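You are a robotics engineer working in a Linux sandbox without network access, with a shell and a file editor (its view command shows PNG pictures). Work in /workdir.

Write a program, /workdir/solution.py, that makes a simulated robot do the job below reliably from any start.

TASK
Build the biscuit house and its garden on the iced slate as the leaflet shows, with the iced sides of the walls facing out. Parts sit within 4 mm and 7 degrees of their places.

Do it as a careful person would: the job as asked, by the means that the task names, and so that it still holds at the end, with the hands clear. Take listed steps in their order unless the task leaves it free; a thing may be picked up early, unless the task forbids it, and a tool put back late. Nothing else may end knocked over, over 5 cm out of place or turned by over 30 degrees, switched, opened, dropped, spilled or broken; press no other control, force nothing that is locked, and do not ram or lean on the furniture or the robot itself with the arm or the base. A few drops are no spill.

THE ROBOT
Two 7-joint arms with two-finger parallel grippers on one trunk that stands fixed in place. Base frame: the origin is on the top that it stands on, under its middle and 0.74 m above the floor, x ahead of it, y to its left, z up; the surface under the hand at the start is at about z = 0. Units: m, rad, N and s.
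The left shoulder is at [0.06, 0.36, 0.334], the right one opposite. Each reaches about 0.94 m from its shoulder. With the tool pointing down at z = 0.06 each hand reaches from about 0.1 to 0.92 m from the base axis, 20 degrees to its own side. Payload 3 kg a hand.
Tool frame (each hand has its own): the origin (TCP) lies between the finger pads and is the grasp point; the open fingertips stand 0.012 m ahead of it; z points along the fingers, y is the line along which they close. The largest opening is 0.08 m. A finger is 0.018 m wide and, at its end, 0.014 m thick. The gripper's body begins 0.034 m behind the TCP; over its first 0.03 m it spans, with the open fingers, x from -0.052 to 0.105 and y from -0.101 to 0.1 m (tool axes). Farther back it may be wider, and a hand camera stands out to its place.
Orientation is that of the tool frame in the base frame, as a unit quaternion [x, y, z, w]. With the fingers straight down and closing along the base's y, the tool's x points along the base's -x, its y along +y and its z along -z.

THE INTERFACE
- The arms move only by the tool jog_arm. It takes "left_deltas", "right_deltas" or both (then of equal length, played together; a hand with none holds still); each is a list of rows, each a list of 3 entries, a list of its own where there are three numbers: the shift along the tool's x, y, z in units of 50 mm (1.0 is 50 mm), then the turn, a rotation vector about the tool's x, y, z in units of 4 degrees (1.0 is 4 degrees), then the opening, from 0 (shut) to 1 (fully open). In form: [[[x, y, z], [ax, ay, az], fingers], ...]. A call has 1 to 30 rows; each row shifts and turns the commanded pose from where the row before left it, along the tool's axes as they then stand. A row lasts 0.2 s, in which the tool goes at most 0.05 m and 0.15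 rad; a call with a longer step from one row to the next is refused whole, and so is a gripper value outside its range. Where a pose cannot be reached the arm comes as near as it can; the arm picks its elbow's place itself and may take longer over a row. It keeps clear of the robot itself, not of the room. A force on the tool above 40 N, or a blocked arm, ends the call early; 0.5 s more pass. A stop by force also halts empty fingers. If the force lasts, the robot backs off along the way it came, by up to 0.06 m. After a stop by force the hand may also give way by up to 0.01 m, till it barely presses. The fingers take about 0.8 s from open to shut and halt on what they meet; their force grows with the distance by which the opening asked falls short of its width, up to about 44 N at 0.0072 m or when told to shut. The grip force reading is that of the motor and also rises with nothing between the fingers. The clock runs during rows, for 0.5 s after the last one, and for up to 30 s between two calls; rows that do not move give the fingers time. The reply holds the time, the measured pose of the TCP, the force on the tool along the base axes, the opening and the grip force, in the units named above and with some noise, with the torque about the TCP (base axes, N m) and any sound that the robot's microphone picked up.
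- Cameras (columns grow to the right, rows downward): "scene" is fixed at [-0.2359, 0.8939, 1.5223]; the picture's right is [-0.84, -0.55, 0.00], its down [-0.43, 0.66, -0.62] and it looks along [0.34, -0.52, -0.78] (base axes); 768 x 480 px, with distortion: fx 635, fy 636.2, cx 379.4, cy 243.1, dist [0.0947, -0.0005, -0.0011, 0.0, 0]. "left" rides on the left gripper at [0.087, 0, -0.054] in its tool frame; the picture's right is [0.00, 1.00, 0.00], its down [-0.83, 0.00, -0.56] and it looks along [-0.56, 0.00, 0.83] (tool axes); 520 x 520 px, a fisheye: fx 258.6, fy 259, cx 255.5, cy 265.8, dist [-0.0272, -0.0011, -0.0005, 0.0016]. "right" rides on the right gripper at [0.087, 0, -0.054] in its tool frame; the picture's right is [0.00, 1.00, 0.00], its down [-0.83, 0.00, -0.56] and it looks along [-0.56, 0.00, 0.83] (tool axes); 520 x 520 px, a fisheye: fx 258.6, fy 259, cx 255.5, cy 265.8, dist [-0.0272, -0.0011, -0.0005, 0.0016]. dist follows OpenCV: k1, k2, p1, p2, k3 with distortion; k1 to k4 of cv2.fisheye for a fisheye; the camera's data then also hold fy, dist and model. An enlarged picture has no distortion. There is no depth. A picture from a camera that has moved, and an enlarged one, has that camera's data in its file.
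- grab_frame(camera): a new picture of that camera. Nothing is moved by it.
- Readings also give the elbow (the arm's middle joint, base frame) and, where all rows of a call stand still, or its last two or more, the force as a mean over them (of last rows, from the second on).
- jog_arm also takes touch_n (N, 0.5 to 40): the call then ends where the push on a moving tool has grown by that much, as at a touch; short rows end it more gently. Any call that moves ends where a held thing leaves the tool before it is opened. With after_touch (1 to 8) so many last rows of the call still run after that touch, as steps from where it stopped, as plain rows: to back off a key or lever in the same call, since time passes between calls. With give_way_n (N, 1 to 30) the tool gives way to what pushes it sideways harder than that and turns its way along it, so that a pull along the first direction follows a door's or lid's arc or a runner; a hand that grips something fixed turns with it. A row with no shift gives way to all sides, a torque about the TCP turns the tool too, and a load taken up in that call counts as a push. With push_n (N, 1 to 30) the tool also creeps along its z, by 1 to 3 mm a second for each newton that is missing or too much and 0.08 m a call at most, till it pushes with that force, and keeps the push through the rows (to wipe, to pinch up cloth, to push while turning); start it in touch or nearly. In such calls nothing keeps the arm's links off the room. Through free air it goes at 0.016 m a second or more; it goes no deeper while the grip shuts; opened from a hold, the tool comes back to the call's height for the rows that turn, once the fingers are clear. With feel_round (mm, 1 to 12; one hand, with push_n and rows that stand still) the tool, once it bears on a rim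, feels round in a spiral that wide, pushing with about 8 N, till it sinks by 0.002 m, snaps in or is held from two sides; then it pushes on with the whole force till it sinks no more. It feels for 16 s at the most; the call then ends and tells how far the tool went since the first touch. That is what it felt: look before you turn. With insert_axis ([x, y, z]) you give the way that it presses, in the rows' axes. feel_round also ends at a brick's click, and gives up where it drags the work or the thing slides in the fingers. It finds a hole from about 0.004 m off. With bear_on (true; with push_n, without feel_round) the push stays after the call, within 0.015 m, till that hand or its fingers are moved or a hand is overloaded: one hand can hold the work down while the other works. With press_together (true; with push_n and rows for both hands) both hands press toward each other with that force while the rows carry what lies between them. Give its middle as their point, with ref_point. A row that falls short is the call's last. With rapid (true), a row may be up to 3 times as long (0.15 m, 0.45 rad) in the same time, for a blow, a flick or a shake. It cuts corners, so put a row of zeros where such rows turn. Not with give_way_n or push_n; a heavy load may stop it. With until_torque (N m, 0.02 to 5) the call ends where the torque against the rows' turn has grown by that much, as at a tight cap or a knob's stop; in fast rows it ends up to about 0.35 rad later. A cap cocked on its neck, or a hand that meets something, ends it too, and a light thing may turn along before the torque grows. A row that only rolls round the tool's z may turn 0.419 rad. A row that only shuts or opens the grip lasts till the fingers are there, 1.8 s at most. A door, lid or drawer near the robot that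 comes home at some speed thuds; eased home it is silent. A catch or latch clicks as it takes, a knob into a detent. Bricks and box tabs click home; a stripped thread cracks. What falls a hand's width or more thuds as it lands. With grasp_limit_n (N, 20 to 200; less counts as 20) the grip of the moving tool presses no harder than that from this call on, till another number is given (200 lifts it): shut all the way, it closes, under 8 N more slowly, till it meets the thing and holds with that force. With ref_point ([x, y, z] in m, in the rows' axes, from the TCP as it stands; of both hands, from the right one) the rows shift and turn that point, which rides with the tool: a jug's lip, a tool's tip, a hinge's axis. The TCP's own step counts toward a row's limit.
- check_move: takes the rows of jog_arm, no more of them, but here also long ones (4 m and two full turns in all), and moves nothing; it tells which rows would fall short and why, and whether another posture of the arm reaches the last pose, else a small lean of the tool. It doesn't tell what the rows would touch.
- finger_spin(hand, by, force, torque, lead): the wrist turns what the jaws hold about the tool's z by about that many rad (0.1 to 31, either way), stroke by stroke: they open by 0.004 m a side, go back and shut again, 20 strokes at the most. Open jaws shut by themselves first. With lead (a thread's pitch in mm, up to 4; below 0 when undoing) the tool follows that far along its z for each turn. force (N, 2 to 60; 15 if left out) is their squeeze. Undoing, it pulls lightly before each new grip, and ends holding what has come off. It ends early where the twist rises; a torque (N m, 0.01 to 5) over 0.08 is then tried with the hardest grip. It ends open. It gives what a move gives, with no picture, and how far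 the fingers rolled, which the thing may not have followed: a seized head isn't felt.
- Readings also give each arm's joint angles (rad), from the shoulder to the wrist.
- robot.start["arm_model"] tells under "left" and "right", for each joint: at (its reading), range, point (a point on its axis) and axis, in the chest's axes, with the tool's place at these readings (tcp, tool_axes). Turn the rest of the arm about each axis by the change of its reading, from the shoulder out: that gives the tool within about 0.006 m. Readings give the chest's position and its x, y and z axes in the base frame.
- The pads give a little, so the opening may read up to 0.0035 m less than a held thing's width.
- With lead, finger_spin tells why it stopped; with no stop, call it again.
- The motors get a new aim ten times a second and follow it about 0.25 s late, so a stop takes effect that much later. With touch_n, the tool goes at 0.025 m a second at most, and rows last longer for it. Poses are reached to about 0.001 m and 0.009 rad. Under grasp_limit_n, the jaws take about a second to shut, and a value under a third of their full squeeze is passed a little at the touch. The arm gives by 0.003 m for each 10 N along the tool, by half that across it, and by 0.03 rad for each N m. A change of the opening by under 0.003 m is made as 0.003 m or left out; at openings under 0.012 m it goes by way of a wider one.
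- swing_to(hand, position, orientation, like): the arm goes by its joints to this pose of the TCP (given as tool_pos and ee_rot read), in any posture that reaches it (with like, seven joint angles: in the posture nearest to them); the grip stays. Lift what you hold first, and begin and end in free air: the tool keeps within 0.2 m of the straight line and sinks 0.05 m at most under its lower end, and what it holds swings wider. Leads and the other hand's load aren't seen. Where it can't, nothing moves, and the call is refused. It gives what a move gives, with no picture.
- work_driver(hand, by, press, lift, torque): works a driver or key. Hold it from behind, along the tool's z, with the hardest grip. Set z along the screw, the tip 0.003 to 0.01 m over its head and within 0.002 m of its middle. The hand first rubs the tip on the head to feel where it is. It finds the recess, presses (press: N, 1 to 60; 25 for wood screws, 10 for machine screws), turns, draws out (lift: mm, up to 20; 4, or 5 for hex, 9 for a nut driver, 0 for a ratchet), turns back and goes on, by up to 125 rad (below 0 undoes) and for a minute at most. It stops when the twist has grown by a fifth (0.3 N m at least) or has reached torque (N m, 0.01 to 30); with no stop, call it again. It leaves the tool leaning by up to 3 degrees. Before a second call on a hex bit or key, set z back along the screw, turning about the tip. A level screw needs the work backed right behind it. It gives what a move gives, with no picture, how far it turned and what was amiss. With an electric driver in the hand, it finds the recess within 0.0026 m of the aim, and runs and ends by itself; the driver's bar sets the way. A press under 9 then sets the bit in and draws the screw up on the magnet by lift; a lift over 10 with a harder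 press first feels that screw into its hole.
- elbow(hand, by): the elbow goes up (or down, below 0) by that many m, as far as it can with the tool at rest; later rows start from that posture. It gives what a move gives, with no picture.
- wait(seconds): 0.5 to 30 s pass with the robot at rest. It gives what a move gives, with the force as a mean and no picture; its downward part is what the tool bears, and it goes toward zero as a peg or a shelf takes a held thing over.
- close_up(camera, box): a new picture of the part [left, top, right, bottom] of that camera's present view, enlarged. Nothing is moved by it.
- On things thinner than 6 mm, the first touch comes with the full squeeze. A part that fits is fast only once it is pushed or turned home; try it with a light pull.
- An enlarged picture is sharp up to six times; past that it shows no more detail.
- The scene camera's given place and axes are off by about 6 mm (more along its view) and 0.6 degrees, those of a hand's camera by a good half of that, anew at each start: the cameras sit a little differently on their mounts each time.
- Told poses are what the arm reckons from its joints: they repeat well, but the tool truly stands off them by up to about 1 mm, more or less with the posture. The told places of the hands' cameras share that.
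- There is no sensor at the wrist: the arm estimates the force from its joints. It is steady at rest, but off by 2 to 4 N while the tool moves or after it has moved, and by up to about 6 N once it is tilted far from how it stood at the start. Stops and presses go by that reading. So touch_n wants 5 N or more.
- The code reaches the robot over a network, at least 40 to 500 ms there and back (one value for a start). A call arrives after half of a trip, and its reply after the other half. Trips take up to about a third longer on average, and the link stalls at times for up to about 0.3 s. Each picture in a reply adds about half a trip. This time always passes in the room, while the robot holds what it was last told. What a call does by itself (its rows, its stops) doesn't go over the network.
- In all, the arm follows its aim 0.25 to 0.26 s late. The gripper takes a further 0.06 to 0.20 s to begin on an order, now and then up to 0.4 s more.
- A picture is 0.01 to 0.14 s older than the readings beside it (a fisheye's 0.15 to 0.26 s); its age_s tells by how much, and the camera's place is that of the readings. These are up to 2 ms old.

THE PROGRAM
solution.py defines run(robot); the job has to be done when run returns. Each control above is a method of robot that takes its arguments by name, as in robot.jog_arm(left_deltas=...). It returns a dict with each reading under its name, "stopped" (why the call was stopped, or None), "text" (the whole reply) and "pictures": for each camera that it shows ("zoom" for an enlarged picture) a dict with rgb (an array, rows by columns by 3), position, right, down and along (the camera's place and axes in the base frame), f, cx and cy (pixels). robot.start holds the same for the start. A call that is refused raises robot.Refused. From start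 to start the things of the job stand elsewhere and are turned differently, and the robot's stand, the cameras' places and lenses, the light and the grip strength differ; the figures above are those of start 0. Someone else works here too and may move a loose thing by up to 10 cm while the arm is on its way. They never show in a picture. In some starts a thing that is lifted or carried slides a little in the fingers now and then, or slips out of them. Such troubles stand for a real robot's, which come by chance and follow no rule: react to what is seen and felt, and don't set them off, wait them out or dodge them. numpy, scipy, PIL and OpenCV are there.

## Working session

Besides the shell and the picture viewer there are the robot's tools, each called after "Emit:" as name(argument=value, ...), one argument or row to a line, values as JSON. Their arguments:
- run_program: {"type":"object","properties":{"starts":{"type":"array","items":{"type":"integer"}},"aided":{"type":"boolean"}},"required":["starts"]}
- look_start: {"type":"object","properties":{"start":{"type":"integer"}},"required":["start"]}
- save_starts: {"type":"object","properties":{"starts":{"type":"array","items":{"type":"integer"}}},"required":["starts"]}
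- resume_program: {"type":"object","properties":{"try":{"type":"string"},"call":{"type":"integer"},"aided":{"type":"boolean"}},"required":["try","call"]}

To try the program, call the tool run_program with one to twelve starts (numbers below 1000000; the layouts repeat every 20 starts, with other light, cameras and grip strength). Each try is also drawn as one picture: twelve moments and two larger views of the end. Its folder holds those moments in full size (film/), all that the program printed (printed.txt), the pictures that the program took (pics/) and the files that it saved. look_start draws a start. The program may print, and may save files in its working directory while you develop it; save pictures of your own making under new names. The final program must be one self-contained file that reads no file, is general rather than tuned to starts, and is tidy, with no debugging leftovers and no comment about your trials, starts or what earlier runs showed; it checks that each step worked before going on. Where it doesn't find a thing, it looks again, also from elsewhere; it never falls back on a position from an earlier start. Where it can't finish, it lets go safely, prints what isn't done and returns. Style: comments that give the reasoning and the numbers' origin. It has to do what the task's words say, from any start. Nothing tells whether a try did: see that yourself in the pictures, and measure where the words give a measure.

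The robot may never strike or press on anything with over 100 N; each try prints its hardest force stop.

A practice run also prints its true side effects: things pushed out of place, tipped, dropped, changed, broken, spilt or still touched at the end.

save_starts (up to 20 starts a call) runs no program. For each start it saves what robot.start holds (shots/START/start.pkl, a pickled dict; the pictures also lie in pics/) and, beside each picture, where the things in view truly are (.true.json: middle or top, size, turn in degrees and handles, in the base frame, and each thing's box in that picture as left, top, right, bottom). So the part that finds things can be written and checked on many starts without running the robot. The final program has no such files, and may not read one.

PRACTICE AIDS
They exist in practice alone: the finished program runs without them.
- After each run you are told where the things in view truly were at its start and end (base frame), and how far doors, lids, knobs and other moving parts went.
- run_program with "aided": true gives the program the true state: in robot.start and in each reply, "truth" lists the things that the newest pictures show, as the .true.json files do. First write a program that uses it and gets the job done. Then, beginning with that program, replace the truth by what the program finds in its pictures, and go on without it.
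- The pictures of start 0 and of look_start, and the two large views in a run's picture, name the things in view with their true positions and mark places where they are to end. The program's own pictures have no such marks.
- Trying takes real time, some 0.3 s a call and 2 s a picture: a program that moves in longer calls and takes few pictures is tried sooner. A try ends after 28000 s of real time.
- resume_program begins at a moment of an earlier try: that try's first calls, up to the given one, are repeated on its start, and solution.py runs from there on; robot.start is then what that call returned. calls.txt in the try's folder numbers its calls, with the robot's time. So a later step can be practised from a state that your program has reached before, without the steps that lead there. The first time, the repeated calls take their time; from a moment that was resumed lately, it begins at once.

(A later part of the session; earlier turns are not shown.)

```bash
cd /workdir; cat src/k_building.py
```

```text
# ---------------------------------------------------------------- building

TOLERANCE = 0.0032, radians(5.5)    # the task's 4 mm and 7 degrees, less what measuring may be off by
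SEATED = 0.003, radians(4)          # a part is let go only this near the end of its way
MENDABLE = 0.008, radians(31)       # a part this near its place is set right without lifting it out
# After a jam the aim is varied by about half the play of a groove, along the slate's axes.
RETRIES = [(0, 0), (0, 0), (0.0007, 0.0007), (-0.0007, -0.0007)]
AWKWARD = 4.5       # the cost of a plan with several clearances near their least
SPARE_MOVES = 24    # for staging, mending and mishaps; more than a good run ever needs


def deviation(kind, pose, goal):
    """How far a part's middle is from where it should be, and by what angle it is turned from that."""
    length = norm(apply(pose, kind.middle) - apply(goal, kind.middle))
    if kind.is_round:
        return length, math.acos(min(1.0, pose[:3, 2] @ goal[:3, 2]))
    return length, min(apart(pose, goal @ turn(angle * Z))[1] for angle in kind.turns)


class Builder:
    def __init__(self, robot):
        by_hand = {}
        for hand in HANDS:
            by_hand[hand] = Arm(hand, robot, by_hand)
        self.arms = list(by_hand.values())
        self.scene = Scene(self.arms)
        self.pilot = Pilot(self.scene)
        self.lookout = Lookout(self.arms, self.pilot)
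        self.steps = leaflet()
        self.places = [place for step in self.steps for place in step]
        self.mishaps = Trouble, robot.Refused
        self.taken_from = None      # for the part in a hand: the arm's postures, its pose and the grasp then
        self.must_review = self.must_survey = False

    def holder(self):
        return next((arm for arm in self.arms if arm.load), None)

    def prepare(self):
        self.lookout.survey(self.places, [view for arm in self.arms for view in self.lookout.calibrate(arm)])

    def build(self):
        """Fills the places in their order. What is built is measured again after a step of several
        parts and before any mending; after a mishap the other parts are looked for anew, too."""
        for _ in range(len(self.places) + SPARE_MOVES):
            try:
                if self.must_review:
                    self.review()
                empty = [place for place in self.places if not place.part]
                if self.must_survey and empty and not self.holder():
                    self.lookout.survey(empty)
                    self.must_survey = False
                place = next((place for place in self.places if not place.is_done), None)
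                if not place:
                    return
                self.fill(place)
                step = next(step for step in self.steps if place in step)
                self.must_review = place.part and (not place.is_done or len(step) > 1 and place is step[-1])
            except self.mishaps as mishap:
                print("Looking again: %s." % mishap)
                note("TROUBLE", mishap)
                self.must_review = self.must_survey = True

    def errors(self, part, place):
        return deviation(part.kind, part.pose, self.scene.slate @ place.pose)

    def plan(self, part, way, failures=()):
        return plan_move(self.scene, self.arms, part, [self.scene.slate @ pose for pose in way], failures)

    def fill(self, place):
        """Makes one move towards filling this place."""
        holder = self.holder()
        parts = [holder.load] if holder else [part for part in self.scene.parts if not part.place]
        parts = [part for part in parts if part.kind is place.kind]
        if holder and (place.part or not parts or len(place.failures) % 2 == 0):
            return self.put_back()      # a second failure calls for a new grasp
        if place.part:
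            return self.mend(place.part, place)
        if not parts:
            raise Trouble("no %s was found" % place.kind.name)
        for part in parts:
            if not holder and is_within(self.errors(part, place), MENDABLE):
                return self.judge(part, place)
        plans = [(plan, part) for part in parts if (plan := self.plan(part, place.way, place.failures))]
        plan, part = min(plans, key=lambda choice: choice[0].cost, default=(None, parts[0]))
        if not holder and (not plan or plan.cost > AWKWARD) and self.ease(part, place, plan):
            return
        if not plan:
            if not holder:
                raise Trouble("no grasp suits the %s" % place.kind.name)
            return self.put_back()
        note("PLAN", part.kind.name, plan.arm.hand, round(plan.cost, 2), show(plan.grasp))
        if holder or self.grip(plan, part):
            place.failures.append((plan.arm, plan.grasp))       # it counts as one until it has worked
            self.carry(plan)
            self.put(plan, place, place.way)
            place.failures.pop()

    def mend(self, part, place):
        """Takes a part that sits a little off, lifts it by 2 mm and sets it right."""
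        way = [raised(place.pose, 0.002)] * 2 + [place.pose]
        plan = self.plan(part, way)
        note("MEND", part.kind.name, np.round(self.errors(part, place), 4), plan and (plan.arm.hand, round(plan.cost, 2), show(plan.grasp)))
        place.mendings += 1 if plan else 2
        if not plan:
            self.judge(part, place)
        elif self.grip(plan, part):
            self.put(plan, place, way)

    def ease(self, part, place, awkward_plan):
        """Prepares a part that no grasp brings to its place, or only an awkward one: it is set down
        elsewhere, a neighbour is taken out of the way, or it is drawn into the open. Tells whether
        one of these was tried."""
        scene = self.scene

        def is_easier():
            plan = self.plan(part, place.way)
            return plan and (not awkward_plan or plan.cost < awkward_plan.cost - 1)

        if not awkward_plan and self.stage(part, is_easier):
            return True
        for neighbour in [p for p in scene.parts if p.kind.is_loose and not p.place and p is not part]:
            if norm(neighbour.middle - part.middle) < 0.15 + part.kind.radius:
                scene.parts.remove(neighbour)
                is_in_the_way = is_easier()
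                scene.parts.append(neighbour)
                if is_in_the_way and self.stage(neighbour, is_easier):
                    return True
        place.drags += 1
        return part.kind in STARS and place.drags <= (3 if awkward_plan else 6) and self.drag(part)

    def stage(self, part, is_helpful):
        """Moves a part to a free spot, upright or as it lies, if there is one where that helps."""
        scene, kind, start = self.scene, part.kind, part.pose
        lowest = apply(start, kind.mesh.points)[:, 2].min()
        stances = [np.eye(4)] * (kind.is_loose or kind in (ROOF, ROLL))
        stances += [turn(a * Z) @ shift(*-start[:3, 3]) @ raised(start, start[2, 3] - lowest)
                    for a in around(6) if kind.is_round and not part.is_upright]
        for spot, stance in itertools.product(scene.free_spots(part)[:4], stances):
            stop = shift(*spot) @ stance
            plan = self.plan(part, [inv(scene.slate) @ raised(stop, height) for height in (0.015, 0.006, 0.001)])
            scene.lay(part, stop)
            helps, part.pose = plan and plan.cost < AWKWARD and is_helpful(), start
            if helps:
                note("STAGE", kind.name, plan.arm.hand, round(plan.cost, 2), np.round(spot, 3), show(plan.grasp))
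                if self.grip(plan, part):
                    self.lift(plan.arm)
                    self.set_down(plan.putting, plan.arm.kinematics.forward(plan.putting[-1])[0][0])
                return True
        return False

    def drag(self, part):
        """Draws a star into the open with one fingertip; tells whether there was a way to try that."""
        plan, step = plan_drag(self.scene, self.arms, part)
        if not plan:
            return False
        note("DRAG", part.kind.name, plan.arm.hand, round(plan.cost, 2), step.round(3), show(part.pose @ plan.grasp))
        arm = plan.arm
        arm.open_wide()
        self.approach(plan, part, raised(part.pose @ plan.grasp, APPROACH))
        tool = part.pose @ plan.grasp
        arm.move(raised(tool, 0.008), pace=SLOW, guard=GUARD)
        arm.move(raised(tool, -0.004), pace=CREEP, guard=GUARD)
        note(" touch", show(inv(shift(*tool[:3, 3])) @ shift(*arm.pose[:3, 3])))
        pressed = raised(arm.pose, -0.0012)     # about 5 N, by the arm's give
        arm.move(pressed, shift(*step) @ pressed, pace=SLOW, guard=3 * GUARD)
        part.pose = shift(*arm.pose[:2, 3] - pressed[:2, 3]) @ part.pose
        arm.move(raised(arm.pose, APPROACH))
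        self.must_survey = True
        return True

    def approach(self, plan, part, tool):
        """Brings the hand to this pose over the part, and measures the part from there."""
        if not self.pilot.visit(plan.arm, plan.taking):
            raise Trouble("the way to the %s is blocked" % part.kind.name)
        if plan.width:
            plan.arm.opening = min(plan.width + 2 * FINGER_ROOM, MAX_GAP)
        plan.arm.move(tool)
        if not self.lookout.confirm(plan.arm, part):
            raise Trouble("the %s is no longer where it was seen" % part.kind.name)

    def grip(self, plan, part):
        """Closes the fingers on the part. Gives False if it lies so differently that the plan is void."""
        arm, planned, name = plan.arm, part.pose, part.kind.name
        self.approach(plan, part, backed_off(part.pose @ plan.grasp, APPROACH))
        tool = part.pose @ plan.grasp
        if part.kind.is_round and part.is_upright:      # its own turn doesn't matter
            tool = shift(*part.pose[:3, 3] - planned[:3, 3]) @ planned @ plan.grasp
        if not is_within(apart(tool, planned @ plan.grasp), (0.006, radians(6))) \
                or np.isinf(crowding([tool], arm.opening - 0.002, self.scene.solids(without=part), part.solids)):
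            return False
        arm.move(backed_off(tool, 0.025))
        arm.settle(backed_off(tool, 0.025), 0.0007)
        # The force reading may jump by itself, but not twice at one spot.
        if not any(arm.move(tool, pace=SLOW, guard=GUARD) or apart(arm.pose, tool)[0] < 0.002 for _ in range(2)):
            arm.move(backed_off(arm.pose, APPROACH))
            raise Trouble("the hand met something on its way to the %s" % name)
        if part.kind.is_fragile:
            arm.pinch(plan.width)
        else:
            arm.set_fingers(0)
        note(" grip", round(arm.gap, 4), plan.width, show(inv(tool) @ arm.pose))
        if not 0.8 * plan.width - 0.003 < arm.gap < plan.width + 0.004 or arm.squeeze < 1:
            self.let_go(arm, plan.width + 2 * FINGER_ROOM)
            raise Trouble("the fingers did not get hold of the %s" % name)
        arm.load, arm.grasp, arm.held_gap = part, inv(part.pose) @ arm.pose, arm.gap
        self.taken_from = plan.taking, part.pose, arm.grasp
        self.scene.parts.remove(part)
        if part.place:
            part.place.part, part.place = None, None
        return True

    def lift(self, arm):
        """Draws the part slowly out of its rack, and takes it up to the top of the hand's way down."""
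        top = arm.kinematics.forward(self.taken_from[0][0])[0][0]
        if arm.pose[2, 3] < top[2, 3] - 0.025:
            arm.move(raised(arm.pose, 0.02), pace=SLOW)
            arm.move(raised(arm.pose, top[2, 3] - arm.pose[2, 3]))

    def carry(self, plan):
        self.lift(plan.arm)
        if not self.pilot.visit(plan.arm, plan.putting):
            raise Trouble("the way to the slate is blocked")

    def let_go(self, arm, opening):
        arm.load = None
        arm.set_fingers(max(opening, 0.016))
        arm.move(backed_off(arm.pose, 0.025), pace=SLOW)
        arm.move(backed_off(arm.pose, APPROACH - 0.025))

    def put_back(self):
        """Returns the part in the hand to where it was taken. The hand finds its old pose more exactly
        than a picture tells the grasp, so that only counts where the part has clearly slid."""
        postures, pose, grasp = self.taken_from
        if not is_within(apart(grasp, self.holder().grasp), (0.004, radians(4))):
            grasp = self.holder().grasp
        self.set_down(postures, raised(pose @ grasp, 0.001))

    def set_down(self, postures, tool):
        """Sets the part in the hand down on the bench, or into its rack, at this pose of the tool."""
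        arm = self.holder()
        part = arm.load
        note("SET DOWN", part.kind.name)
        if not self.pilot.visit(arm, postures):
            raise Trouble("the way to the bench is blocked")
        arm.move(raised(tool, 0.025))
        arm.settle(raised(tool, 0.025))
        if not arm.move(tool, pace=CREEP, guard=GUARD) and not part.kind.is_loose:
            arm.feel_in()
        self.scene.lay(part, arm.pose @ inv(arm.grasp))
        self.scene.parts.append(part)
        self.let_go(arm, arm.gap + 2 * RELEASE_ROOM + 0.002)

    def put(self, plan, place, way):
        """Lowers the part in the hand along this way, lets it go at its end and looks at it there."""
        arm, part, scene = plan.arm, plan.arm.load, self.scene
        kind = part.kind
        planned = arm.kinematics.forward(plan.putting[-1])[0][0]

        def tool_at(pose):
            return min((scene.slate @ pose @ turn(angle * Z) @ arm.grasp for angle in kind.turns),
                       key=lambda tool: apart(tool, planned)[1])

        def is_at(pose, limits):
            return is_within(apart(arm.pose, tool_at(pose)), limits)

        def bring(*poses, pace=SLOW):
            """A part that sits far otherwise than planned would take the hand among the other things."""
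            if not is_within(apart(tool_at(end), planned), (0.025, radians(20))) \
                    or np.isinf(crowding([backed_off(tool_at(end), 0.002)], arm.gap + 0.002, scene.solids())):
                raise Trouble("the %s has shifted in the fingers" % kind.name)
            return arm.move(*map(tool_at, poses), pace=pace, guard=None if pace == FAST else GUARD)

        *upper, hover, mouth, end = way
        self.lookout.post_watcher(arm, Part(kind, scene.slate @ place.pose), np.r_[[arm.joints], plan.putting])
        self.lookout.gauge(arm, is_known=False)
        if arm.pose[2, 3] > tool_at(way[0])[2, 3] + 0.02 and not bring(raised(way[0], 0.015), pace=FAST):
            raise Trouble("the way down to the slate is blocked")
        for pose in upper:
            bring(pose)
        for offset in RETRIES:
            for _ in range(3):
                bring(hover)
                views = self.lookout.gauge(arm)
                if is_at(hover, (0.002, radians(2))):
                    break
            aim = shift(*offset) @ self.stick_offset(place, views)
            bring(aim @ mouth)
            arm.settle(tool_at(aim @ mouth))
            bring(aim @ blend(mouth, end, min(1, 0.010 / apart(mouth, end)[0])), end, pace=CREEP)
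            if place.is_slot and arm.pose[2, 3] > tool_at(end)[2, 3] + 0.003:
                arm.feel_in()
            self.lookout.gauge(arm)
            note(" seated", kind.name, show(inv(tool_at(end) @ inv(arm.grasp)) @ part.pose))
            if is_within(deviation(kind, part.pose, scene.slate @ end), SEATED):
                break
            arm.move(raised(arm.pose, mouth[2, 3] - (inv(scene.slate) @ part.pose)[2, 3]), pace=SLOW)
        else:
            raise Trouble("the %s does not go into its place" % kind.name)
        if not place.is_slot and not is_at(end, (0.001, radians(1.5))):
            arm.move(tool_at(end), pace=CREEP, guard=GUARD)
        part.pose = scene.slate @ place.pose @ inv(end) @ inv(scene.slate) @ arm.pose @ inv(arm.grasp)
        scene.parts.append(part)
        self.let_go(arm, arm.gap + 2 * RELEASE_ROOM + 0.002)
        if not self.lookout.inspect(arm, part, place):
            raise Trouble("the %s did not stay in its place" % kind.name)
        self.judge(part, place)

    def stick_offset(self, place, views):
        """For a part of the tree: how far the stick's top leans off the socket, in the slate's frame."""
        stick = self.scene.trunk()
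        if not (stick and place.is_in_tree):
            return np.eye(4)
        solids = self.scene.part_solids(stick) + self.holder().load.solids + SLATE_SOLIDS.at(self.scene.slate)
        upright = self.scene.slate @ shift(*SOCKET, SEAT)
        pose, agreed = refine(STICK, upright, views, [0.0003, 0.0003, 0.0003, 0.03, 0.03, 1e-6], solids,
                              frame=upright @ shift(z=0.006))
        keep("stick", STICK, pose, views, solids)
        top = apply(inv(upright) @ pose, (STICK_TOP - SEAT) * Z)
        note(" stick", round(agreed, 2), (1000 * top).round(1))
        return shift(*top[:2])

    def judge(self, part, place):
        """Counts a place as done if its part sits well, or if it sits near and mending has been tried enough."""
        errors = self.errors(part, place)
        place.part, part.place = (part, place) if is_within(errors, MENDABLE) else (None, None)
        place.is_done = is_within(errors, MENDABLE if place.mendings > 1 else TOLERANCE)
        note(" JUDGE", part.kind.name, show(inv(self.scene.slate @ place.pose) @ part.pose), np.round(errors, 4), place.is_done)

    def review(self):
        """Measures all that is built from several sides, and opens the places again where it is amiss.
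        Walls under a roof and the lower parts of the tree can't be seen, but they can't have been
        moved either."""
        if self.holder():
            self.pilot.go(self.holder(), PARKING[0])
        views = self.lookout.slate_views()
        built = [place for place in self.places if place.part]
        for i, place in enumerate(built):
            if any(p.is_in_tree and place.is_in_tree or (p.kind, place.kind) == (ROOF, WALL) for p in built[i + 1:]):
                continue
            if self.lookout.remeasure(place.part, place, views):
                self.judge(place.part, place)
            else:
                self.scene.parts.remove(place.part)
                place.part, place.is_done, self.must_survey = None, False, True
        self.must_review = False

    def finish(self):
        """Lets go of what is still held, takes the hands away and tells what is amiss."""
        try:
            if self.holder():
                self.put_back()
            for arm in self.arms:
                self.pilot.go(arm, PARKING[0])
        except self.mishaps as mishap:
            print("While clearing away: %s." % mishap)
        for place in self.places:
            if not place.part:
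                print("Not done: the %s is not in its place." % place.kind.name)
            elif not is_within(errors := self.errors(place.part, place), TOLERANCE):
                print("In doubt: the %s seems %.1f mm and %.0f degrees off."
                      % (place.kind.name, 1000 * errors[0], math.degrees(errors[1])))


def run(robot):
    builder = Builder(robot)
    try:
        builder.prepare()
        builder.build()
    except builder.mishaps as mishap:
        print("Stopped: %s." % mishap)
    builder.finish()
```

```bash
cd /workdir; cat src/h_paths.py src/i_grasps.py
```

```text
# ---------------------------------------------------------------- ways through the room

TRAVEL_HEIGHT = 0.24    # the finished house is 0.12 high, and a gable hangs 0.08 under the TCP
OPTICAL_AXIS = radians(56)      # below the horizon, with the fingers straight down
# Postures of either arm that hold its hand about 0.43 high, ever farther out at its side of the bench.
PARKING = np.array([(-0.5, -0.8, 0, 2.6, 0, 1.3, 0), (-1.1, -0.3, 0, 2.1, 0, 1.3, 0), (-1.7, 0.2, 0, 1.5, 0, 1.4, 0)])
ARM_ROOM = 0.03         # between the two arms; the robot itself stops them at about 0.015


def viewpoint(arm, target, heading, pitch, distance):
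    """The tool's pose that shows the target from this direction, leaning as little as it can."""
    lean = np.clip(0.0, pitch - OPTICAL_AXIS - radians(22), pitch - OPTICAL_AXIS + radians(8))
    T = tool_down(heading, lean)
    sight = math.cos(pitch) * level(heading) - math.sin(pitch) * Z
    T[:3, 3] = target - distance * sight - T[:3, :3] @ arm.eye.mount[:3, 3]
    return T


def at_travel_height(pose):
    return raised(pose, max(0.0, TRAVEL_HEIGHT - pose[2, 3]))


def shortfall(value, wanted):
    """0 where the value is as wanted, rising to 1 where it is nil."""
    return np.clip(1 - value / wanted, 0, None) ** 2


def posture_chain(arm, poses, solids, other):
    """The best postures for straight moves through these poses, as (cost, postures), or None.
    `other` are the other arm's bodies.

    During such moves the arm keeps near its present posture, so the first one decides them all.
    """
    kinematics, chain = arm.kinematics, []
    for pose in poses:
        options = kinematics.postures(pose)
        if not len(options):
            return None
        chain.append(options[((chain[-1][:, None] - options) ** 2).sum(2).argmin(1)] if chain else options)
    chain = np.stack(chain, 1)
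    chain = chain[(kinematics.slack(chain).min(1) > 0.07)
                  & (np.abs(np.diff(chain, axis=1)).max((1, 2), initial=0) < 1.1)][::2]
    if not len(chain):
        return None
    flat = chain.reshape(-1, 7)
    tools, spheres = kinematics.forward(flat)
    own = kinematics.self_clearance(tools, spheres) - 0.03      # the robot itself stops at about 0.025
    links = (solids.distance(spheres[:, MOVING_LINKS]) - RADII[MOVING_LINKS]).min(1) - 0.01
    room = clearance(arm, flat, other.near(poses[-1][:3, 3], 0.45), with_load=False) - ARM_ROOM
    cost = (flat ** 2 @ [0.04, 0, 0.12, 0, 0.15, 0, 0] + shortfall(kinematics.slack(flat), 0.35)
            + 2 * shortfall(np.array([own, links, room]), 0.04).sum(0))
    cost[(own < 0) | (links < 0) | (room < 0)] = np.inf
    cost = cost.reshape(chain.shape[:2]).max(1) + 0.02 * norm(chain[:, 0] - arm.joints, axis=1)
    return (cost.min(), chain[cost.argmin()]) if np.isfinite(cost.min()) else None


def clearance(arm, joints, solids, with_load=True):
    """How far hand, load and links stay from the solids, for each posture."""
    tools, spheres = arm.kinematics.forward(joints)
    skin = np.r_[COARSE_BODY_SKIN, finger_skin(round(arm.gap, 2), 0.05)]
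    if arm.load and with_load:
        skin = np.r_[skin, apply(inv(arm.grasp), arm.load.kind.skin[::3])]
    points = skin @ np.swapaxes(tools[:, :3, :3], 1, 2) + tools[:, None, :3, 3]
    return np.minimum(solids.distance(points).min(1),
                      (solids.distance(spheres[:, MOVING_LINKS]) - RADII[MOVING_LINKS]).min(1))


def route(arm, goal, solids):
    """Postures that lead to the goal on straight lines between the joint angles, or None.
    Random trees grow from both ends, mostly by way of the folded arm, until they meet; then the way
    is shortened. The hand stays low and keeps pointing down: high over its shoulder, the robot
    would choose quite another posture than the one asked for."""
    kinematics, chance, ends = arm.kinematics, np.random.default_rng(0), np.array([arm.joints, goal])

    def margins(line):
        tools, spheres = kinematics.forward(line)
        return np.c_[clearance(arm, line, solids), kinematics.self_clearance(tools, spheres),
                     tools[:, 2, 3], -tools[:, 2, 3], -tools[:, 2, 2]]

    least = np.minimum([0.03, 0.03, TRAVEL_HEIGHT - 0.05, -0.56, 0.5],
                       margins(ends).min(0) - [0.004, 0.004, 0.05, 0.03, 0.3])

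    def advance(a, b):
        """The farthest that the arm gets from a towards b, less a margin where it is blocked."""
        line = np.linspace(a, b, int(norm(b - a) / 0.1) + 3)
        blocked = (margins(line) < least).any(1)
        return line[max(0, blocked.argmax() - 2)] if blocked.any() else b

    def grow(tree, aim):
        branch = min(tree, key=lambda way: norm(way[-1] - aim))
        tree.append(branch + [advance(branch[-1], aim)])
        return tree[-1]

    trees = [[arm.joints]], [[goal]]
    for i in range(150):
        aim = ends[0] + chance.uniform(size=7) * (ends[1] - ends[0])
        aim[1:6] += chance.uniform() * (PARKING[0] - aim)[1:6]
        aim += min(0.2 + i / 100, 0.8) * chance.normal(size=7) * [1, 0.5, 0.7, 0.5, 0.5, 0.5, 1]
        first = grow(trees[i % 2], np.clip(aim, kinematics.low + 0.2, kinematics.high - 0.2)) if i else trees[0][0]
        second = grow(trees[1 - i % 2], first[-1])
        if second[-1] is first[-1]:
            way, short = (first + second[-2::-1])[::(-1) ** i], []
            while len(way) > 1:
                way = way[next((k for k in range(len(way) - 1, 1, -1) if advance(way[0], way[k]) is way[k]), 1):]
                short.append(way[0])
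            return short
    return None


def is_direct(arm, start, end):
    """Whether swing_to has no reason to leave this line in joint space: the tool must keep within
    0.2 m of the straight way and sink less than 0.05 m."""
    path = arm.kinematics.forward(np.linspace(start, end, 11))[0][:, :3, 3]
    bow = norm(path - np.linspace(path[0], path[-1], 11), axis=1).max()
    return bow < 0.12 and path[:, 2].min() > min(path[0, 2], path[-1, 2]) - 0.03


def swing_along(arm, end, retries=2):
    """Follows a line in joint space, in halves where it is not direct or the robot refuses it.
    Gives up where the arm lands in another posture, from which the line may not be free."""
    start = arm.joints
    if is_direct(arm, start, end):
        if arm.swing(end):
            return np.abs(arm.joints - end).max() < 0.25
        retries -= 1
    return retries >= 0 and swing_along(arm, (start + end) / 2, retries) and swing_along(arm, end, retries)


class Pilot:
    """Brings the arms from one place to another, clear of the scene and of each other."""

    def __init__(self, scene):
        self.scene = scene

    def go(self, arm, goal):
        self.rise(arm)
        other = arm.other.bodies()
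        for _ in range(3 if clearance(arm, goal, other)[0] > 0.7 * ARM_ROOM else 0):
            # The shoulder's housing may have to turn close by the other hand.
            before, fixed = arm.joints, self.scene.solids() + MAST
            postures = route(arm, goal, fixed + other) or route(arm, goal, fixed + other.grown(-0.012))
            if postures and all(swing_along(arm, end) for end in postures):
                return True
            if np.allclose(arm.joints, before, atol=0.02):
                break
        note("no route", arm.hand)
        return False

    def rise(self, arm):
        if arm.pose[2, 3] < TRAVEL_HEIGHT - 0.04:
            arm.move(at_travel_height(arm.pose))

    def make_room(self, arm, postures, wanted):
        """Parks the other arm as far out as it takes to leave this much room round these postures."""
        other = arm.other
        rooms = [clearance(arm, postures, other.bodies(q)).min(initial=wanted) for q in [other.joints, *PARKING]]
        for room, parking in sorted(zip(rooms[1:], PARKING), key=lambda option: -option[0]):
            if room < rooms[0] + 0.005 or self.go(other, parking):
                return

    def visit(self, arm, postures):
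        """Goes to the first posture, with room made for all of them. Where the way there is blocked,
        more room is made, and at last the arm starts anew from its own side."""
        self.rise(arm)
        self.make_room(arm, np.r_[postures, np.linspace(arm.joints, postures[0], 8)[2:]], 0.07)
        if self.go(arm, postures[0]):
            return True
        self.go(arm, PARKING[0])
        self.make_room(arm, np.r_[postures, np.linspace(arm.joints, postures[0], 8)[2:]], 0.15)
        return self.go(arm, postures[0])

    def go_to_one_of(self, arm, choices, keep_clear=None):
        """Goes to the best of these (cost, pose) pairs. The other arm makes room, unless the
        room that it needs is given."""
        solids, options = self.scene.solids() + MAST, []
        for cost, pose in sorted(choices, key=lambda choice: choice[0]):
            if len(options) > 1 and options[0][0] < cost + 0.1:
                break
            other = keep_clear or arm.other.bodies(PARKING[-1])
            chain = posture_chain(arm, [pose], solids, other)
            if chain and clearance(arm, chain[1], solids + other)[0] > 0.04:
                options = sorted(options + [(cost + chain[0], chain[1])], key=lambda option: option[0])
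        return any(self.go(arm, postures[0]) if keep_clear else self.visit(arm, postures)
                   for _, postures in options[:4])

# ---------------------------------------------------------------- choosing a grasp

APPROACH = 0.06         # the hand looks at a part from so far above its grasp
FINGER_ROOM = 0.005     # between an open pad and the part, on the way to it
RELEASE_ROOM = 0.004    # the same, after letting go


def backed_off(tool, distance):
    """The tool lifted as steeply as it can be without moving along the line on which it closes."""
    return shift(*distance * unit(Z - tool[2, 1] * tool[:3, 1])) @ tool


def fingertip_depth(tool):
    """How far the lowest corner of a fingertip lies under the middle of the pads."""
    return -(PAD_END - PAD_MIDDLE) * tool[2, 2] + 0.009 * abs(tool[2, 0])


def slant_cost(tool):
    return 0.75 * math.acos(np.clip(-tool[2, 2], -1, 1)) ** 2 + 0.5 * tool[2, 1] ** 2


def grasps(part):
    """The tool's poses in the part's frame, each with the width there and a cost for its slant."""
    kind, lies = part.kind, part.pose[2, 2] < 0.7
    floor = apply(part.pose, kind.mesh.points)[:, 2].min()
    for heading, point, width, cost in kind.grips:
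        for lean in np.radians(np.arange(-110, 120, 10)) if lies else kind.leans:
            pads = shift(*point) @ tool_down(heading, lean)
            if not lies:    # a slanting fingertip reaches lower by its corner, so the grasp moves up
                pads = raised(pads, fingertip_depth(pads) - (PAD_END - PAD_MIDDLE))
            pads = part.pose @ pads
            if pads[2, 2] < -0.5 and abs(pads[2, 1]) < 0.3:
                pads = backed_off(pads, max(0, floor + 0.002 - pads[2, 3] + fingertip_depth(pads)))
                yield inv(part.pose) @ pads @ shift(z=-PAD_MIDDLE), width, cost + slant_cost(pads)


def crowding(tools, gap, solids, own=Solids()):
    """What it costs to have the hand at these poses among the solids; infinite if it would touch.
    `own` is the part that lies between the fingers."""
    solids, cost = solids.near(tools[-1][:3, 3], 0.22), 0.0
    for skin, things, least, wanted in ((finger_skin(round(gap, 3)), solids, 0.001, 0.005),
                                        (BODY_SKIN, solids + own, 0.003, 0.015)):
        gaps = np.min([things.distances(apply(tool, skin)).min(1) for tool in tools], 0) - least
        if gaps.min() < 0:
            return np.inf
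        cost += shortfall(gaps, wanted).sum()
    return cost


def column(arm, tools, solids):
    """The cost and the postures for going down through these poses from above. On the other arm's
    side of the bench it costs more, since that arm has to make way."""
    across = max(0.0, -arm.side * tools[-1][1, 3] - 0.1)
    for extra, height in enumerate((TRAVEL_HEIGHT, 0.16)):
        top = raised(tools[0], max(0.03, height - tools[0][2, 3]))
        chain = posture_chain(arm, [top] + tools, solids, arm.other.bodies(PARKING[-1]))
        if chain:
            return chain[0] + 0.5 * extra + across, chain[1]
    return np.inf, None


class Plan:
    """Which arm takes a part how, and its postures, from the top down, at both ends of the move."""

    def __init__(self, cost, arm=None, grasp=None, width=None, taking=None, putting=None):
        self.cost, self.arm, self.grasp, self.width = cost, arm, grasp, width
        self.taking, self.putting = taking, putting


def plan_move(scene, arms, part, way, failures=()):
    """The best plan to take the part and bring it along this way (in the base frame), or None.
    For a part that is in a hand already, only the putting down is planned. An arm's grasp that
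    has failed before is chosen less readily."""
    solids, known = scene.solids(without=part) + scene.columns, {}
    fixed = scene.solids() + MAST
    holders = [arm for arm in arms if arm.load is part]

    def once(function, *arguments, key):
        """Turning a round part at its place leads to the same poses again and again."""
        key = function, key[0], (key[1].round(4) + 0).tobytes()
        if key not in known:
            known[key] = function(*arguments)
        return known[key]

    options = []
    for grasp, width, cost in [(arm.grasp, arm.gap, 0.0) for arm in holders] or grasps(part):
        taking = [backed_off(part.pose @ grasp, distance) for distance in (APPROACH, 0.025, 0)]
        cost += 0 if holders else crowding(taking[1:], width + 2 * FINGER_ROOM, solids, part.solids)
        for spin in [turn(angle * Z) for angle in part.kind.turns] if np.isfinite(cost) else []:
            putting = [pose @ spin @ grasp for pose in way]
            total = cost + slant_cost(putting[-1]) + once(crowding, [backed_off(putting[-1], 0.025)] + putting[1:],
                                                          width + 2 * RELEASE_ROOM, solids, key=(None, putting[-1]))
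            options.append((total, grasp, width, taking[::2], [putting[0], putting[-1]]))
    best = Plan(np.inf)
    for basic, grasp, width, taking, putting in sorted(options, key=lambda option: option[0]):
        for arm in holders or arms:
            cost = basic + sum(a is arm and is_within(apart(g, grasp), (0.006, radians(15))) for a, g in failures)
            if cost + 0.2 < best.cost:      # two postures hardly ever cost less than 0.2
                first = (0.0, None) if holders else once(column, arm, taking, fixed, key=(arm, taking[-1]))
                if cost + first[0] < best.cost:
                    second = once(column, arm, putting, fixed, key=(arm, putting[-1]))
                    if cost + first[0] + second[0] < best.cost:
                        best = Plan(cost + first[0] + second[0], arm, grasp, width, first[1], second[1])
    return best if best.arm else None


def plan_drag(scene, arms, part):
    """For a star that lies where no hand fits round it: a plan to draw it into the open with one
    fingertip on its top, and the shift. The open hand slants so that the rest of it stays clear."""
    solids, fixed = (scene.solids(without=part) + scene.columns).near(part.middle, 0.35), scene.solids() + MAST
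    floor, tip = scene.floor(part.middle), finger_skin(MAX_GAP)
    ways = []

    def openness(point):
        """Beyond 0.22 from the arms' columns and 0.11 from other tall things, a hand is free."""
        point = point + 0.06 * Z
        return min(0.22, scene.columns.distance(point)) + min(0.11, fixed.above(0.06).distance(point))

    for step in [length * level(heading) for heading in around(24) for length in (0.05, 0.10, 0.15)]:
        line = part.middle + np.outer(np.linspace(0, 1, 12), step)
        gaps = solids.above(floor + 0.002).distance(line)
        if gaps.min() >= min(gaps[0], part.kind.radius) and {scene.floor(point) for point in line} == {floor}:
            ways.append((openness(line[-1]) + 0.3 * min(gaps[-1], 0.05) - 0.1 * norm(step), tuple(step)))
    slants = [tool_down(heading, lean) @ turn(tilt * X) for heading in around(36) for lean in np.radians([30, 50])
              for tilt in np.radians([-40, -30, -20, -10, 10, 20, 30, 40])]
    for _, step in sorted((way for way in ways if way[0] > openness(part.middle) + 0.02), reverse=True)[:12]:
        # Pressed ahead of its middle, the star trails behind the fingertip instead of swerving.
        spot = part.middle + 0.4 * part.kind.radius * unit(np.array(step)) + STAR_THICKNESS / 2 * Z
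        best = Plan(np.inf)
        for slant in slants:
            corners = apply(slant, tip)
            tool = shift(*spot - corners[corners[:, 2].argmin()]) @ slant
            tools = [raised(tool, APPROACH), tool, shift(*step) @ tool]
            if solids.distance(apply(tool, COARSE_BODY_SKIN)).min() > 0.003:
                cost = crowding(tools + [blend(*tools[1:], 0.5)], MAX_GAP, solids) + slant_cost(tool)
                for arm in arms if cost < best.cost else []:
                    extra, postures = column(arm, tools, fixed)
                    if cost + extra < best.cost:
                        best = Plan(cost + extra, arm, inv(part.pose) @ tool, taking=postures)
        if best.arm:
            return best, np.array(step)
    return None, None
```

```bash
cd /workdir; cat src/j_looking.py
```

```text
# ---------------------------------------------------------------- looking

SLATE_CORNERS = lattice([-SLATE_HALF[0], SLATE_HALF[0]], [-SLATE_HALF[1], SLATE_HALF[1]], [0, ICING_TOP])
# The directions from which the left hand surveys its half of the bench; the right one mirrors them:
# target x and y, heading and pitch in degrees, distance.
OVERVIEW = (0.33, 0.0, -30, 78, 0.42)
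BENCH_VIEWS = [(0.42, 0.27, 0, 58, 0.34), (0.36, 0.30, 90, 68, 0.36), (0.28, 0.40, -175, 72, 0.36),
               (0.38, 0.38, -80, 72, 0.36)]
GOOD_FIT, POOR_FIT = 0.33, 0.2      # see quality()
# What to expect of the slate in a view, given another one: each posture has its own error.
BETWEEN_POSTURES = [0.002, 0.002, 0.001, radians(0.15), radians(0.15), radians(0.3)]
# The pads fix a part along the line on which they close; it may slide and swivel between them.
IN_THE_FINGERS = [0.003, 0.001, 0.002, 0.02, 0.1, 0.04]


def alike(kind):
    """Until their icing has been looked at, the two gables are alike."""
    return DOOR_GABLE if kind is WINDOW_GABLE else kind


def slate_rims(slate):
    """The piped rims of grooves and sockets, which hide the foot of a part."""
    return SLATE_SOLIDS.at(slate).only(slice(1, None))


def fit_held(kind, pose, pads, own, watched, slate, solids, looseness=1.0):
    """Fits a held part and the slate together, in the holding hand's view and the other one's.
    `slate` is as the other hand sees it. Gives the poses of both as the holding arm reckons, and
    how well the views agree with the part's."""
    spreads = np.array(BETWEEN_POSTURES + IN_THE_FINGERS)
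    if kind in STARS:
        spreads[11] = 0.15
    elif kind.colours == "biscuit":     # gripped by its faces, it lies flat on the pads
        spreads[[9, 11]] = 0.004
    spreads[6:] *= looseness
    in_pads, hiding = inv(pads) @ pose, solids + slate_rims(slate)

    def poses(numbers):
        S, P = slate @ nudge(numbers[:6]), pads @ nudge(numbers[6:]) @ in_pads
        return S, P, slate @ inv(S) @ P

    def match(numbers, reach):
        S, P, seen = poses(numbers)
        return [match_slate(own, S, reach, solids + kind.solids.at(P)), match_part(kind, P, own, reach, hiding),
                match_part(kind, seen, watched, reach, hiding)]

    offset = inv(slate) @ fit_slate(own, slate, solids + kind.solids.at(pose))[0]
    numbers = np.r_[offset[:3, 3], rotvec_of(offset), np.zeros(6)]
    numbers[6:] = best_guess(match(numbers, 0.007)[1:], lambda six: poses(np.r_[numbers[:6], six])[1:], spreads[6:])
    for reach in (0.002, 0.0013, 0.001):
        matches = match(numbers, reach)
        numbers = solve(lambda u: np.concatenate([softened(m.misses(T)) for m, T in zip(matches, poses(u))]),
                        spreads, numbers)
    S, P, seen = poses(numbers)
    note("  held", [(len(m.points), float(round(agreement([m], T), 2))) for m, T in zip(matches, (S, P, seen))],
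         (numbers * np.array([1000] * 3 + [57.3] * 3 + [1000] * 3 + [57.3] * 3)).round(1).tolist())
    return S, P, (agreement(matches[1:2], P) + agreement(matches[2:], seen)) / 2


class Lookout:
    """Takes the pictures that tell where things are, and keeps the scene up to date."""

    def __init__(self, arms, pilot):
        self.arms, self.pilot, self.scene = arms, pilot, pilot.scene
        self.is_watched = False

    def aim(self, arm, target, heading, pitch, distance):
        """Brings the camera to see the target from about this direction (in degrees)."""
        choices = [(abs(turned) / 60 + steeper / 12 + 12 * farther,
                    viewpoint(arm, target, radians(heading + turned), radians(pitch + steeper), distance + farther))
                   for turned in (0, 15, -15, 30, -30, 60, -60) for steeper in (0, 8, 16) for farther in (0, 0.05)]
        arm.open_wide()
        if not self.pilot.go_to_one_of(arm, choices):
            return False
        arm.rest()
        return True

    def overview(self, arm):
        x, y, heading, pitch, distance = OVERVIEW
        if not self.aim(arm, np.array([x, y, 0]), heading * arm.side, pitch, distance):
            raise Trouble("the %s hand can't get over the bench" % arm.hand)
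        return arm.snap()

    def bench_views(self, arm, turned=0):
        views = []
        for x, y, heading, pitch, distance in BENCH_VIEWS:
            target = np.array([x, y * arm.side, 0])
            if self.aim(arm, target, (heading + turned) * arm.side, pitch, distance):
                views += [arm.snap(), arm.snap(disc(target, 0.17))]
        return views

    def calibrate(self, arm):
        """Calibrates the arm's camera on the slate; gives its views of the bench. Where the
        close views don't agree, the slate was moved in between, and it starts anew."""
        for _ in range(3):
            wide = self.overview(arm)
            slate = spot_slate(wide)
            close = [arm.snap(disc(slate[:3, 3], 0.15)) for heading in (-130, -40, 50)
                     if self.aim(arm, slate[:3, 3], heading * arm.side, 76, 0.33)]
            views = [wide] + self.bench_views(arm)
            slate = calibrate(arm.eye, close + views[:1] + views[1::2], slate)
            agreed = [agreement([match_slate(view, slate, 0.0015, Solids())], slate) for view in close]
            note("calibrated", arm.hand, np.round(agreed, 2), slate[:3, 3].round(4), round(math.degrees(yaw_of(slate)), 2))
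            if len(agreed) > 1 and min(agreed) > 0.4:
                arm.eye.white, self.scene.slate = white_of(close, slate), slate
                return views
        raise Trouble("the slate was not found")

    def free_arms(self):
        return [arm for arm in self.arms if not arm.load]

    def survey(self, places, views=None):
        """Finds the boards and the parts for these places anew: where they were before, anywhere
        on the bench, fallen into their places, and at last in pictures from other sides."""
        scene = self.scene
        views = views or [view for arm in self.free_arms() for view in self.bench_views(arm)]
        scene.read_bench(views)
        before = [part for part in scene.parts if not part.place]
        scene.parts = [part for part in scene.parts if part.place]
        missing, found = [alike(place.kind) for place in places], []

        def look(least, candidates=None):
            for part in scene.find(missing, candidates or scene.likely_stances(missing, views), views, least):
                missing.remove(part.kind)
                found.append(part)

        if before:
            look(GOOD_FIT, [(alike(part.kind), [slightly_turned(part.kind, part.pose)]) for part in before])
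        look(GOOD_FIT)
        look(0.8 * GOOD_FIT)
        if missing:
            views = views + [view for arm in self.free_arms() for view in self.bench_views(arm, 45)]
            look(0.8 * GOOD_FIT)
            look(POOR_FIT, [(alike(p.kind), [slightly_turned(p.kind, scene.slate @ p.pose)]) for p in places[:3]])
            look(POOR_FIT)
        redness = {part: self.face_out(part, views) for part in found if part.kind in (DOOR_GABLE, WALL)}
        gables = sorted((part for part in redness if part.kind is DOOR_GABLE), key=redness.get)
        wanted = [place.kind for place in places]
        if WINDOW_GABLE in wanted and gables and (DOOR_GABLE not in wanted or redness[gables[0]] < 0.05):
            gables[0].kind = WINDOW_GABLE

    def face_out(self, part, views):
        """Turns a biscuit's frame so that the icing is on its -y side; gives the share of red there."""
        solids = self.scene.part_solids(part)
        shares = decoration(part, views, solids)
        for side in (1, -1):
            arm = max(self.free_arms(), key=lambda arm: arm.side * part.middle[1])
            if np.ptp(shares.sum(1)) < 0.04 and self.aim(arm, part.middle, math.degrees(yaw_of(part.pose)) + 90 * side,
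                                                         50, 0.26):
                views = views + [arm.snap(disc(part.middle, 0.08))]
                shares = decoration(part, views, solids)
        note("icing", part.kind.name, shares.round(2).tolist())
        if shares[1].sum() > shares[0].sum():
            part.pose = part.pose @ turn(pi * Z)
        return shares[:, 1].max()

    def confirm(self, arm, part):
        """Measures a part from just above its grasp; tells whether it is still there."""
        kind = part.kind
        view = arm.snap(apply(part.pose, kind.mesh.points))
        solids = self.scene.part_solids(part) + kind.rack.at(part.pose)
        pose = search(kind, slightly_turned(kind, part.pose), lattice(steps(0.004, 0.002), steps(0.004, 0.002), [0]),
                      [view], solids)[1]
        tilt = 0.02 if part.is_upright else 0.1
        pose, agreed = refine(kind, pose, [view], [0.002, 0.002, 0.0005, tilt, tilt, 0.1], solids)
        rating = quality(kind, pose, agreed, [view], solids)
        note(" confirm", kind.name, round(rating, 2), round(agreed, 2), show(inv(part.pose) @ pose))
        keep("confirm", kind, pose, [view], solids)
        if rating > POOR_FIT:
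            self.scene.lay(part, pose)
        return rating > POOR_FIT

    def post_watcher(self, arm, goal, postures):
        """Brings the other hand's camera to where it sees a part at its goal, and the slate,
        from another side than the holding hand's camera does."""
        watcher, target = arm.other, goal.middle
        tool = arm.kinematics.forward(postures[-1])[0][0]
        own_sight = unit(target - (tool @ arm.eye.mount)[:3, 3])
        hiding = self.scene.part_solids() + self.scene.room.above(0.03) + arm.bodies(postures[-1]) + MAST
        skin = apply(goal.pose, goal.kind.skin)
        rim = apply(self.scene.slate, slate_edges(Z)[0][::8])
        choices = []
        for heading, pitch, distance in itertools.product(around(18), (22, 30, 40, 52), (0.32, 0.40, 0.50, 0.62)):
            pose = viewpoint(watcher, target, heading, radians(pitch), distance)
            camera = (pose @ watcher.eye.mount)[:3, 3]
            across = norm(np.cross(own_sight, unit(target - camera)))
            seen = (1 - hiding.hide(camera, skin).mean()) * (1 - hiding.hide(camera, rim).mean())
            cramped = 10 * max(0, 0.2 - pose[0, 3])         # beside the mast
            choices.append((5 * (1 - seen * across) + 3 * distance + abs(pitch - 30) / 100 + cramped, pose))
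        watcher.open_wide()
        self.is_watched = self.pilot.go_to_one_of(watcher, choices, union(arm.bodies(joints) for joints in postures))
        note(" watcher", self.is_watched, show(inv(shift(*target)) @ shift(*watcher.pose[:3, 3])))
        watcher.rest()

    def both_views(self, arm, part):
        """The hand's own view and the watcher's, with the slate as the watcher sees it. Where the
        other hand has found no place to watch from, the own camera stands in for it."""
        scene, watcher = self.scene, arm.other if self.is_watched else arm
        watched = watcher.snap(np.r_[apply(scene.slate, SLATE_CORNERS), apply(part.pose, part.kind.skin)])
        slate, agreed = fit_slate(watched, scene.slate, scene.part_solids(part) + part.solids)
        note("  slate", round(agreed, 2), show(inv(scene.slate) @ slate))
        if agreed < 0.35:
            keep("lost", part.kind, scene.slate, [watched], scene.part_solids(part) + part.solids)
            raise Trouble("the slate is not where it was")
        return arm.snap(), watched, slate

    def gauge(self, arm, is_known=True):
        """Measures where the part sits in the fingers, and where the slate is as this arm reckons.
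        Gives both views, brought into line with that. Near its place much of the part is hidden,
        so a grasp that is known already gives way only to a fit that is clearly better."""
        part, kind = arm.load, arm.load.kind
        part.pose, pads = arm.pose @ inv(arm.grasp), arm.pose @ shift(z=PAD_MIDDLE)
        own, watched, seen_slate = self.both_views(arm, part)
        solids = self.scene.part_solids()

        def fit(guess, looseness, best=(None, None, -1)):
            new = fit_held(kind, guess, pads, own, watched, seen_slate, solids, looseness)
            return new if new[2] > best[2] + 0.07 else best

        best = fit(part.pose, 0.25 if is_known else 1)
        if is_known and best[2] < 0.85:
            best = fit(part.pose, 1, best)
        if best[2] < 0.65:
            # It may have slid, swivelled between the pads or, as a star, turned round its axis.
            poses = [pads @ turn(radians(a) * Y) @ inv(pads) @ part.pose @ turn(radians(b) * Z)
                     for a in range(-30, 31, 6) for b in ((-15, 0, 15, 30) if kind in STARS else (0,))]
            shifts = lattice(steps(0.009, 0.003), [0], np.arange(-0.006, 0.016, 0.003)) @ pads[:3, :3].T
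            best = fit(search(kind, poses, shifts, [own, watched], solids + slate_rims(seen_slate))[1], 1, best)
        slate, pose, agreed = best
        watched.told = slate @ inv(seen_slate) @ watched.told
        keep("gauge", kind, pose, [own, watched], solids + slate_rims(slate))
        self.scene.set_slate(slate)
        if agreed > 0.3:
            part.pose, arm.grasp = pose, inv(pose) @ arm.pose
        return [own, watched]

    def remeasure(self, part, place, views):
        """Fits a part at its place; tells whether it is there. Much of it is hidden there, so the fit
        starts from what the place allows: in a slot, a part can only lean."""
        kind, solids = part.kind, self.scene.part_solids(part) + slate_rims(self.scene.slate)
        seat = min((self.scene.slate @ place.pose @ turn(angle * Z) for angle in kind.turns),
                   key=lambda pose: apart(pose, part.pose)[1])
        spreads = [0.001, 0.0005, 0.0007, 0.04, 0.02, 0.01] if place.is_slot else [0.0015, 0.0015, 0.001, 0.02, 0.02, 0.08]
        pose, agreed = refine(kind, seat, views, spreads, solids, frame=seat @ shift(z=0.005))
        if agreed < 0.8:
            loose = refine(kind, part.pose, views, [0.005] * 3 + [0.1, 0.1, 0.25], solids)
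            note("  loose", round(agreed, 2), round(loose[1], 2), show(inv(seat) @ loose[0]))
            pose, agreed = loose if loose[1] > agreed + 0.15 else (pose, agreed)
        note(" remeasure", kind.name, round(agreed, 2), show(inv(seat) @ pose))
        keep("remeasure%d" % (1000 * place.pose[0, 3]), kind, pose, views, solids)
        if agreed > 0.4:
            part.pose = pose
        return agreed > 0.4

    def inspect(self, arm, part, place):
        """Measures a part that this hand has just let go of; tells whether it is there."""
        own, watched, slate = self.both_views(arm, part)
        watched.told = self.scene.slate @ inv(slate) @ watched.told
        return self.remeasure(part, place, [own, watched])

    def slate_views(self):
        """Close views of the slate from several sides, all brought into line with its pose in the
        scene. If they don't show it where it was, it is looked for from above."""
        scene, arms = self.scene, self.free_arms()
        for _ in range(3):
            fits, corners = [], apply(scene.slate, np.r_[SLATE_CORNERS, SLATE_CORNERS * [0.8, 0.8, 8]])
            for arm, heading in itertools.product(arms, (-130, -40, 30)[:4 - len(arms)]):
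                if self.aim(arm, apply(scene.slate, 0.04 * Z), heading * arm.side, 52, 0.33):
                    view = arm.snap(corners)
                    fits.append((view, *fit_slate(view, scene.slate, scene.part_solids())))
            note(" slate views", [round(fit[2], 2) for fit in fits])
            fits = [fit for fit in fits if fit[2] > 0.5]
            if len(fits) > 1:
                scene.set_slate(planar(*np.mean([fit[1][:2, 3] for fit in fits], 0), 0, yaw_of(fits[0][1])))
                for view, slate, _ in fits:
                    view.told = scene.slate @ inv(slate) @ view.told
                return [fit[0] for fit in fits]
            view = self.overview(arms[0])
            scene.set_slate(spot_slate(view))
            scene.set_slate(fit_slate(view, scene.slate, scene.part_solids())[0])
        raise Trouble("the slate was not found")
```

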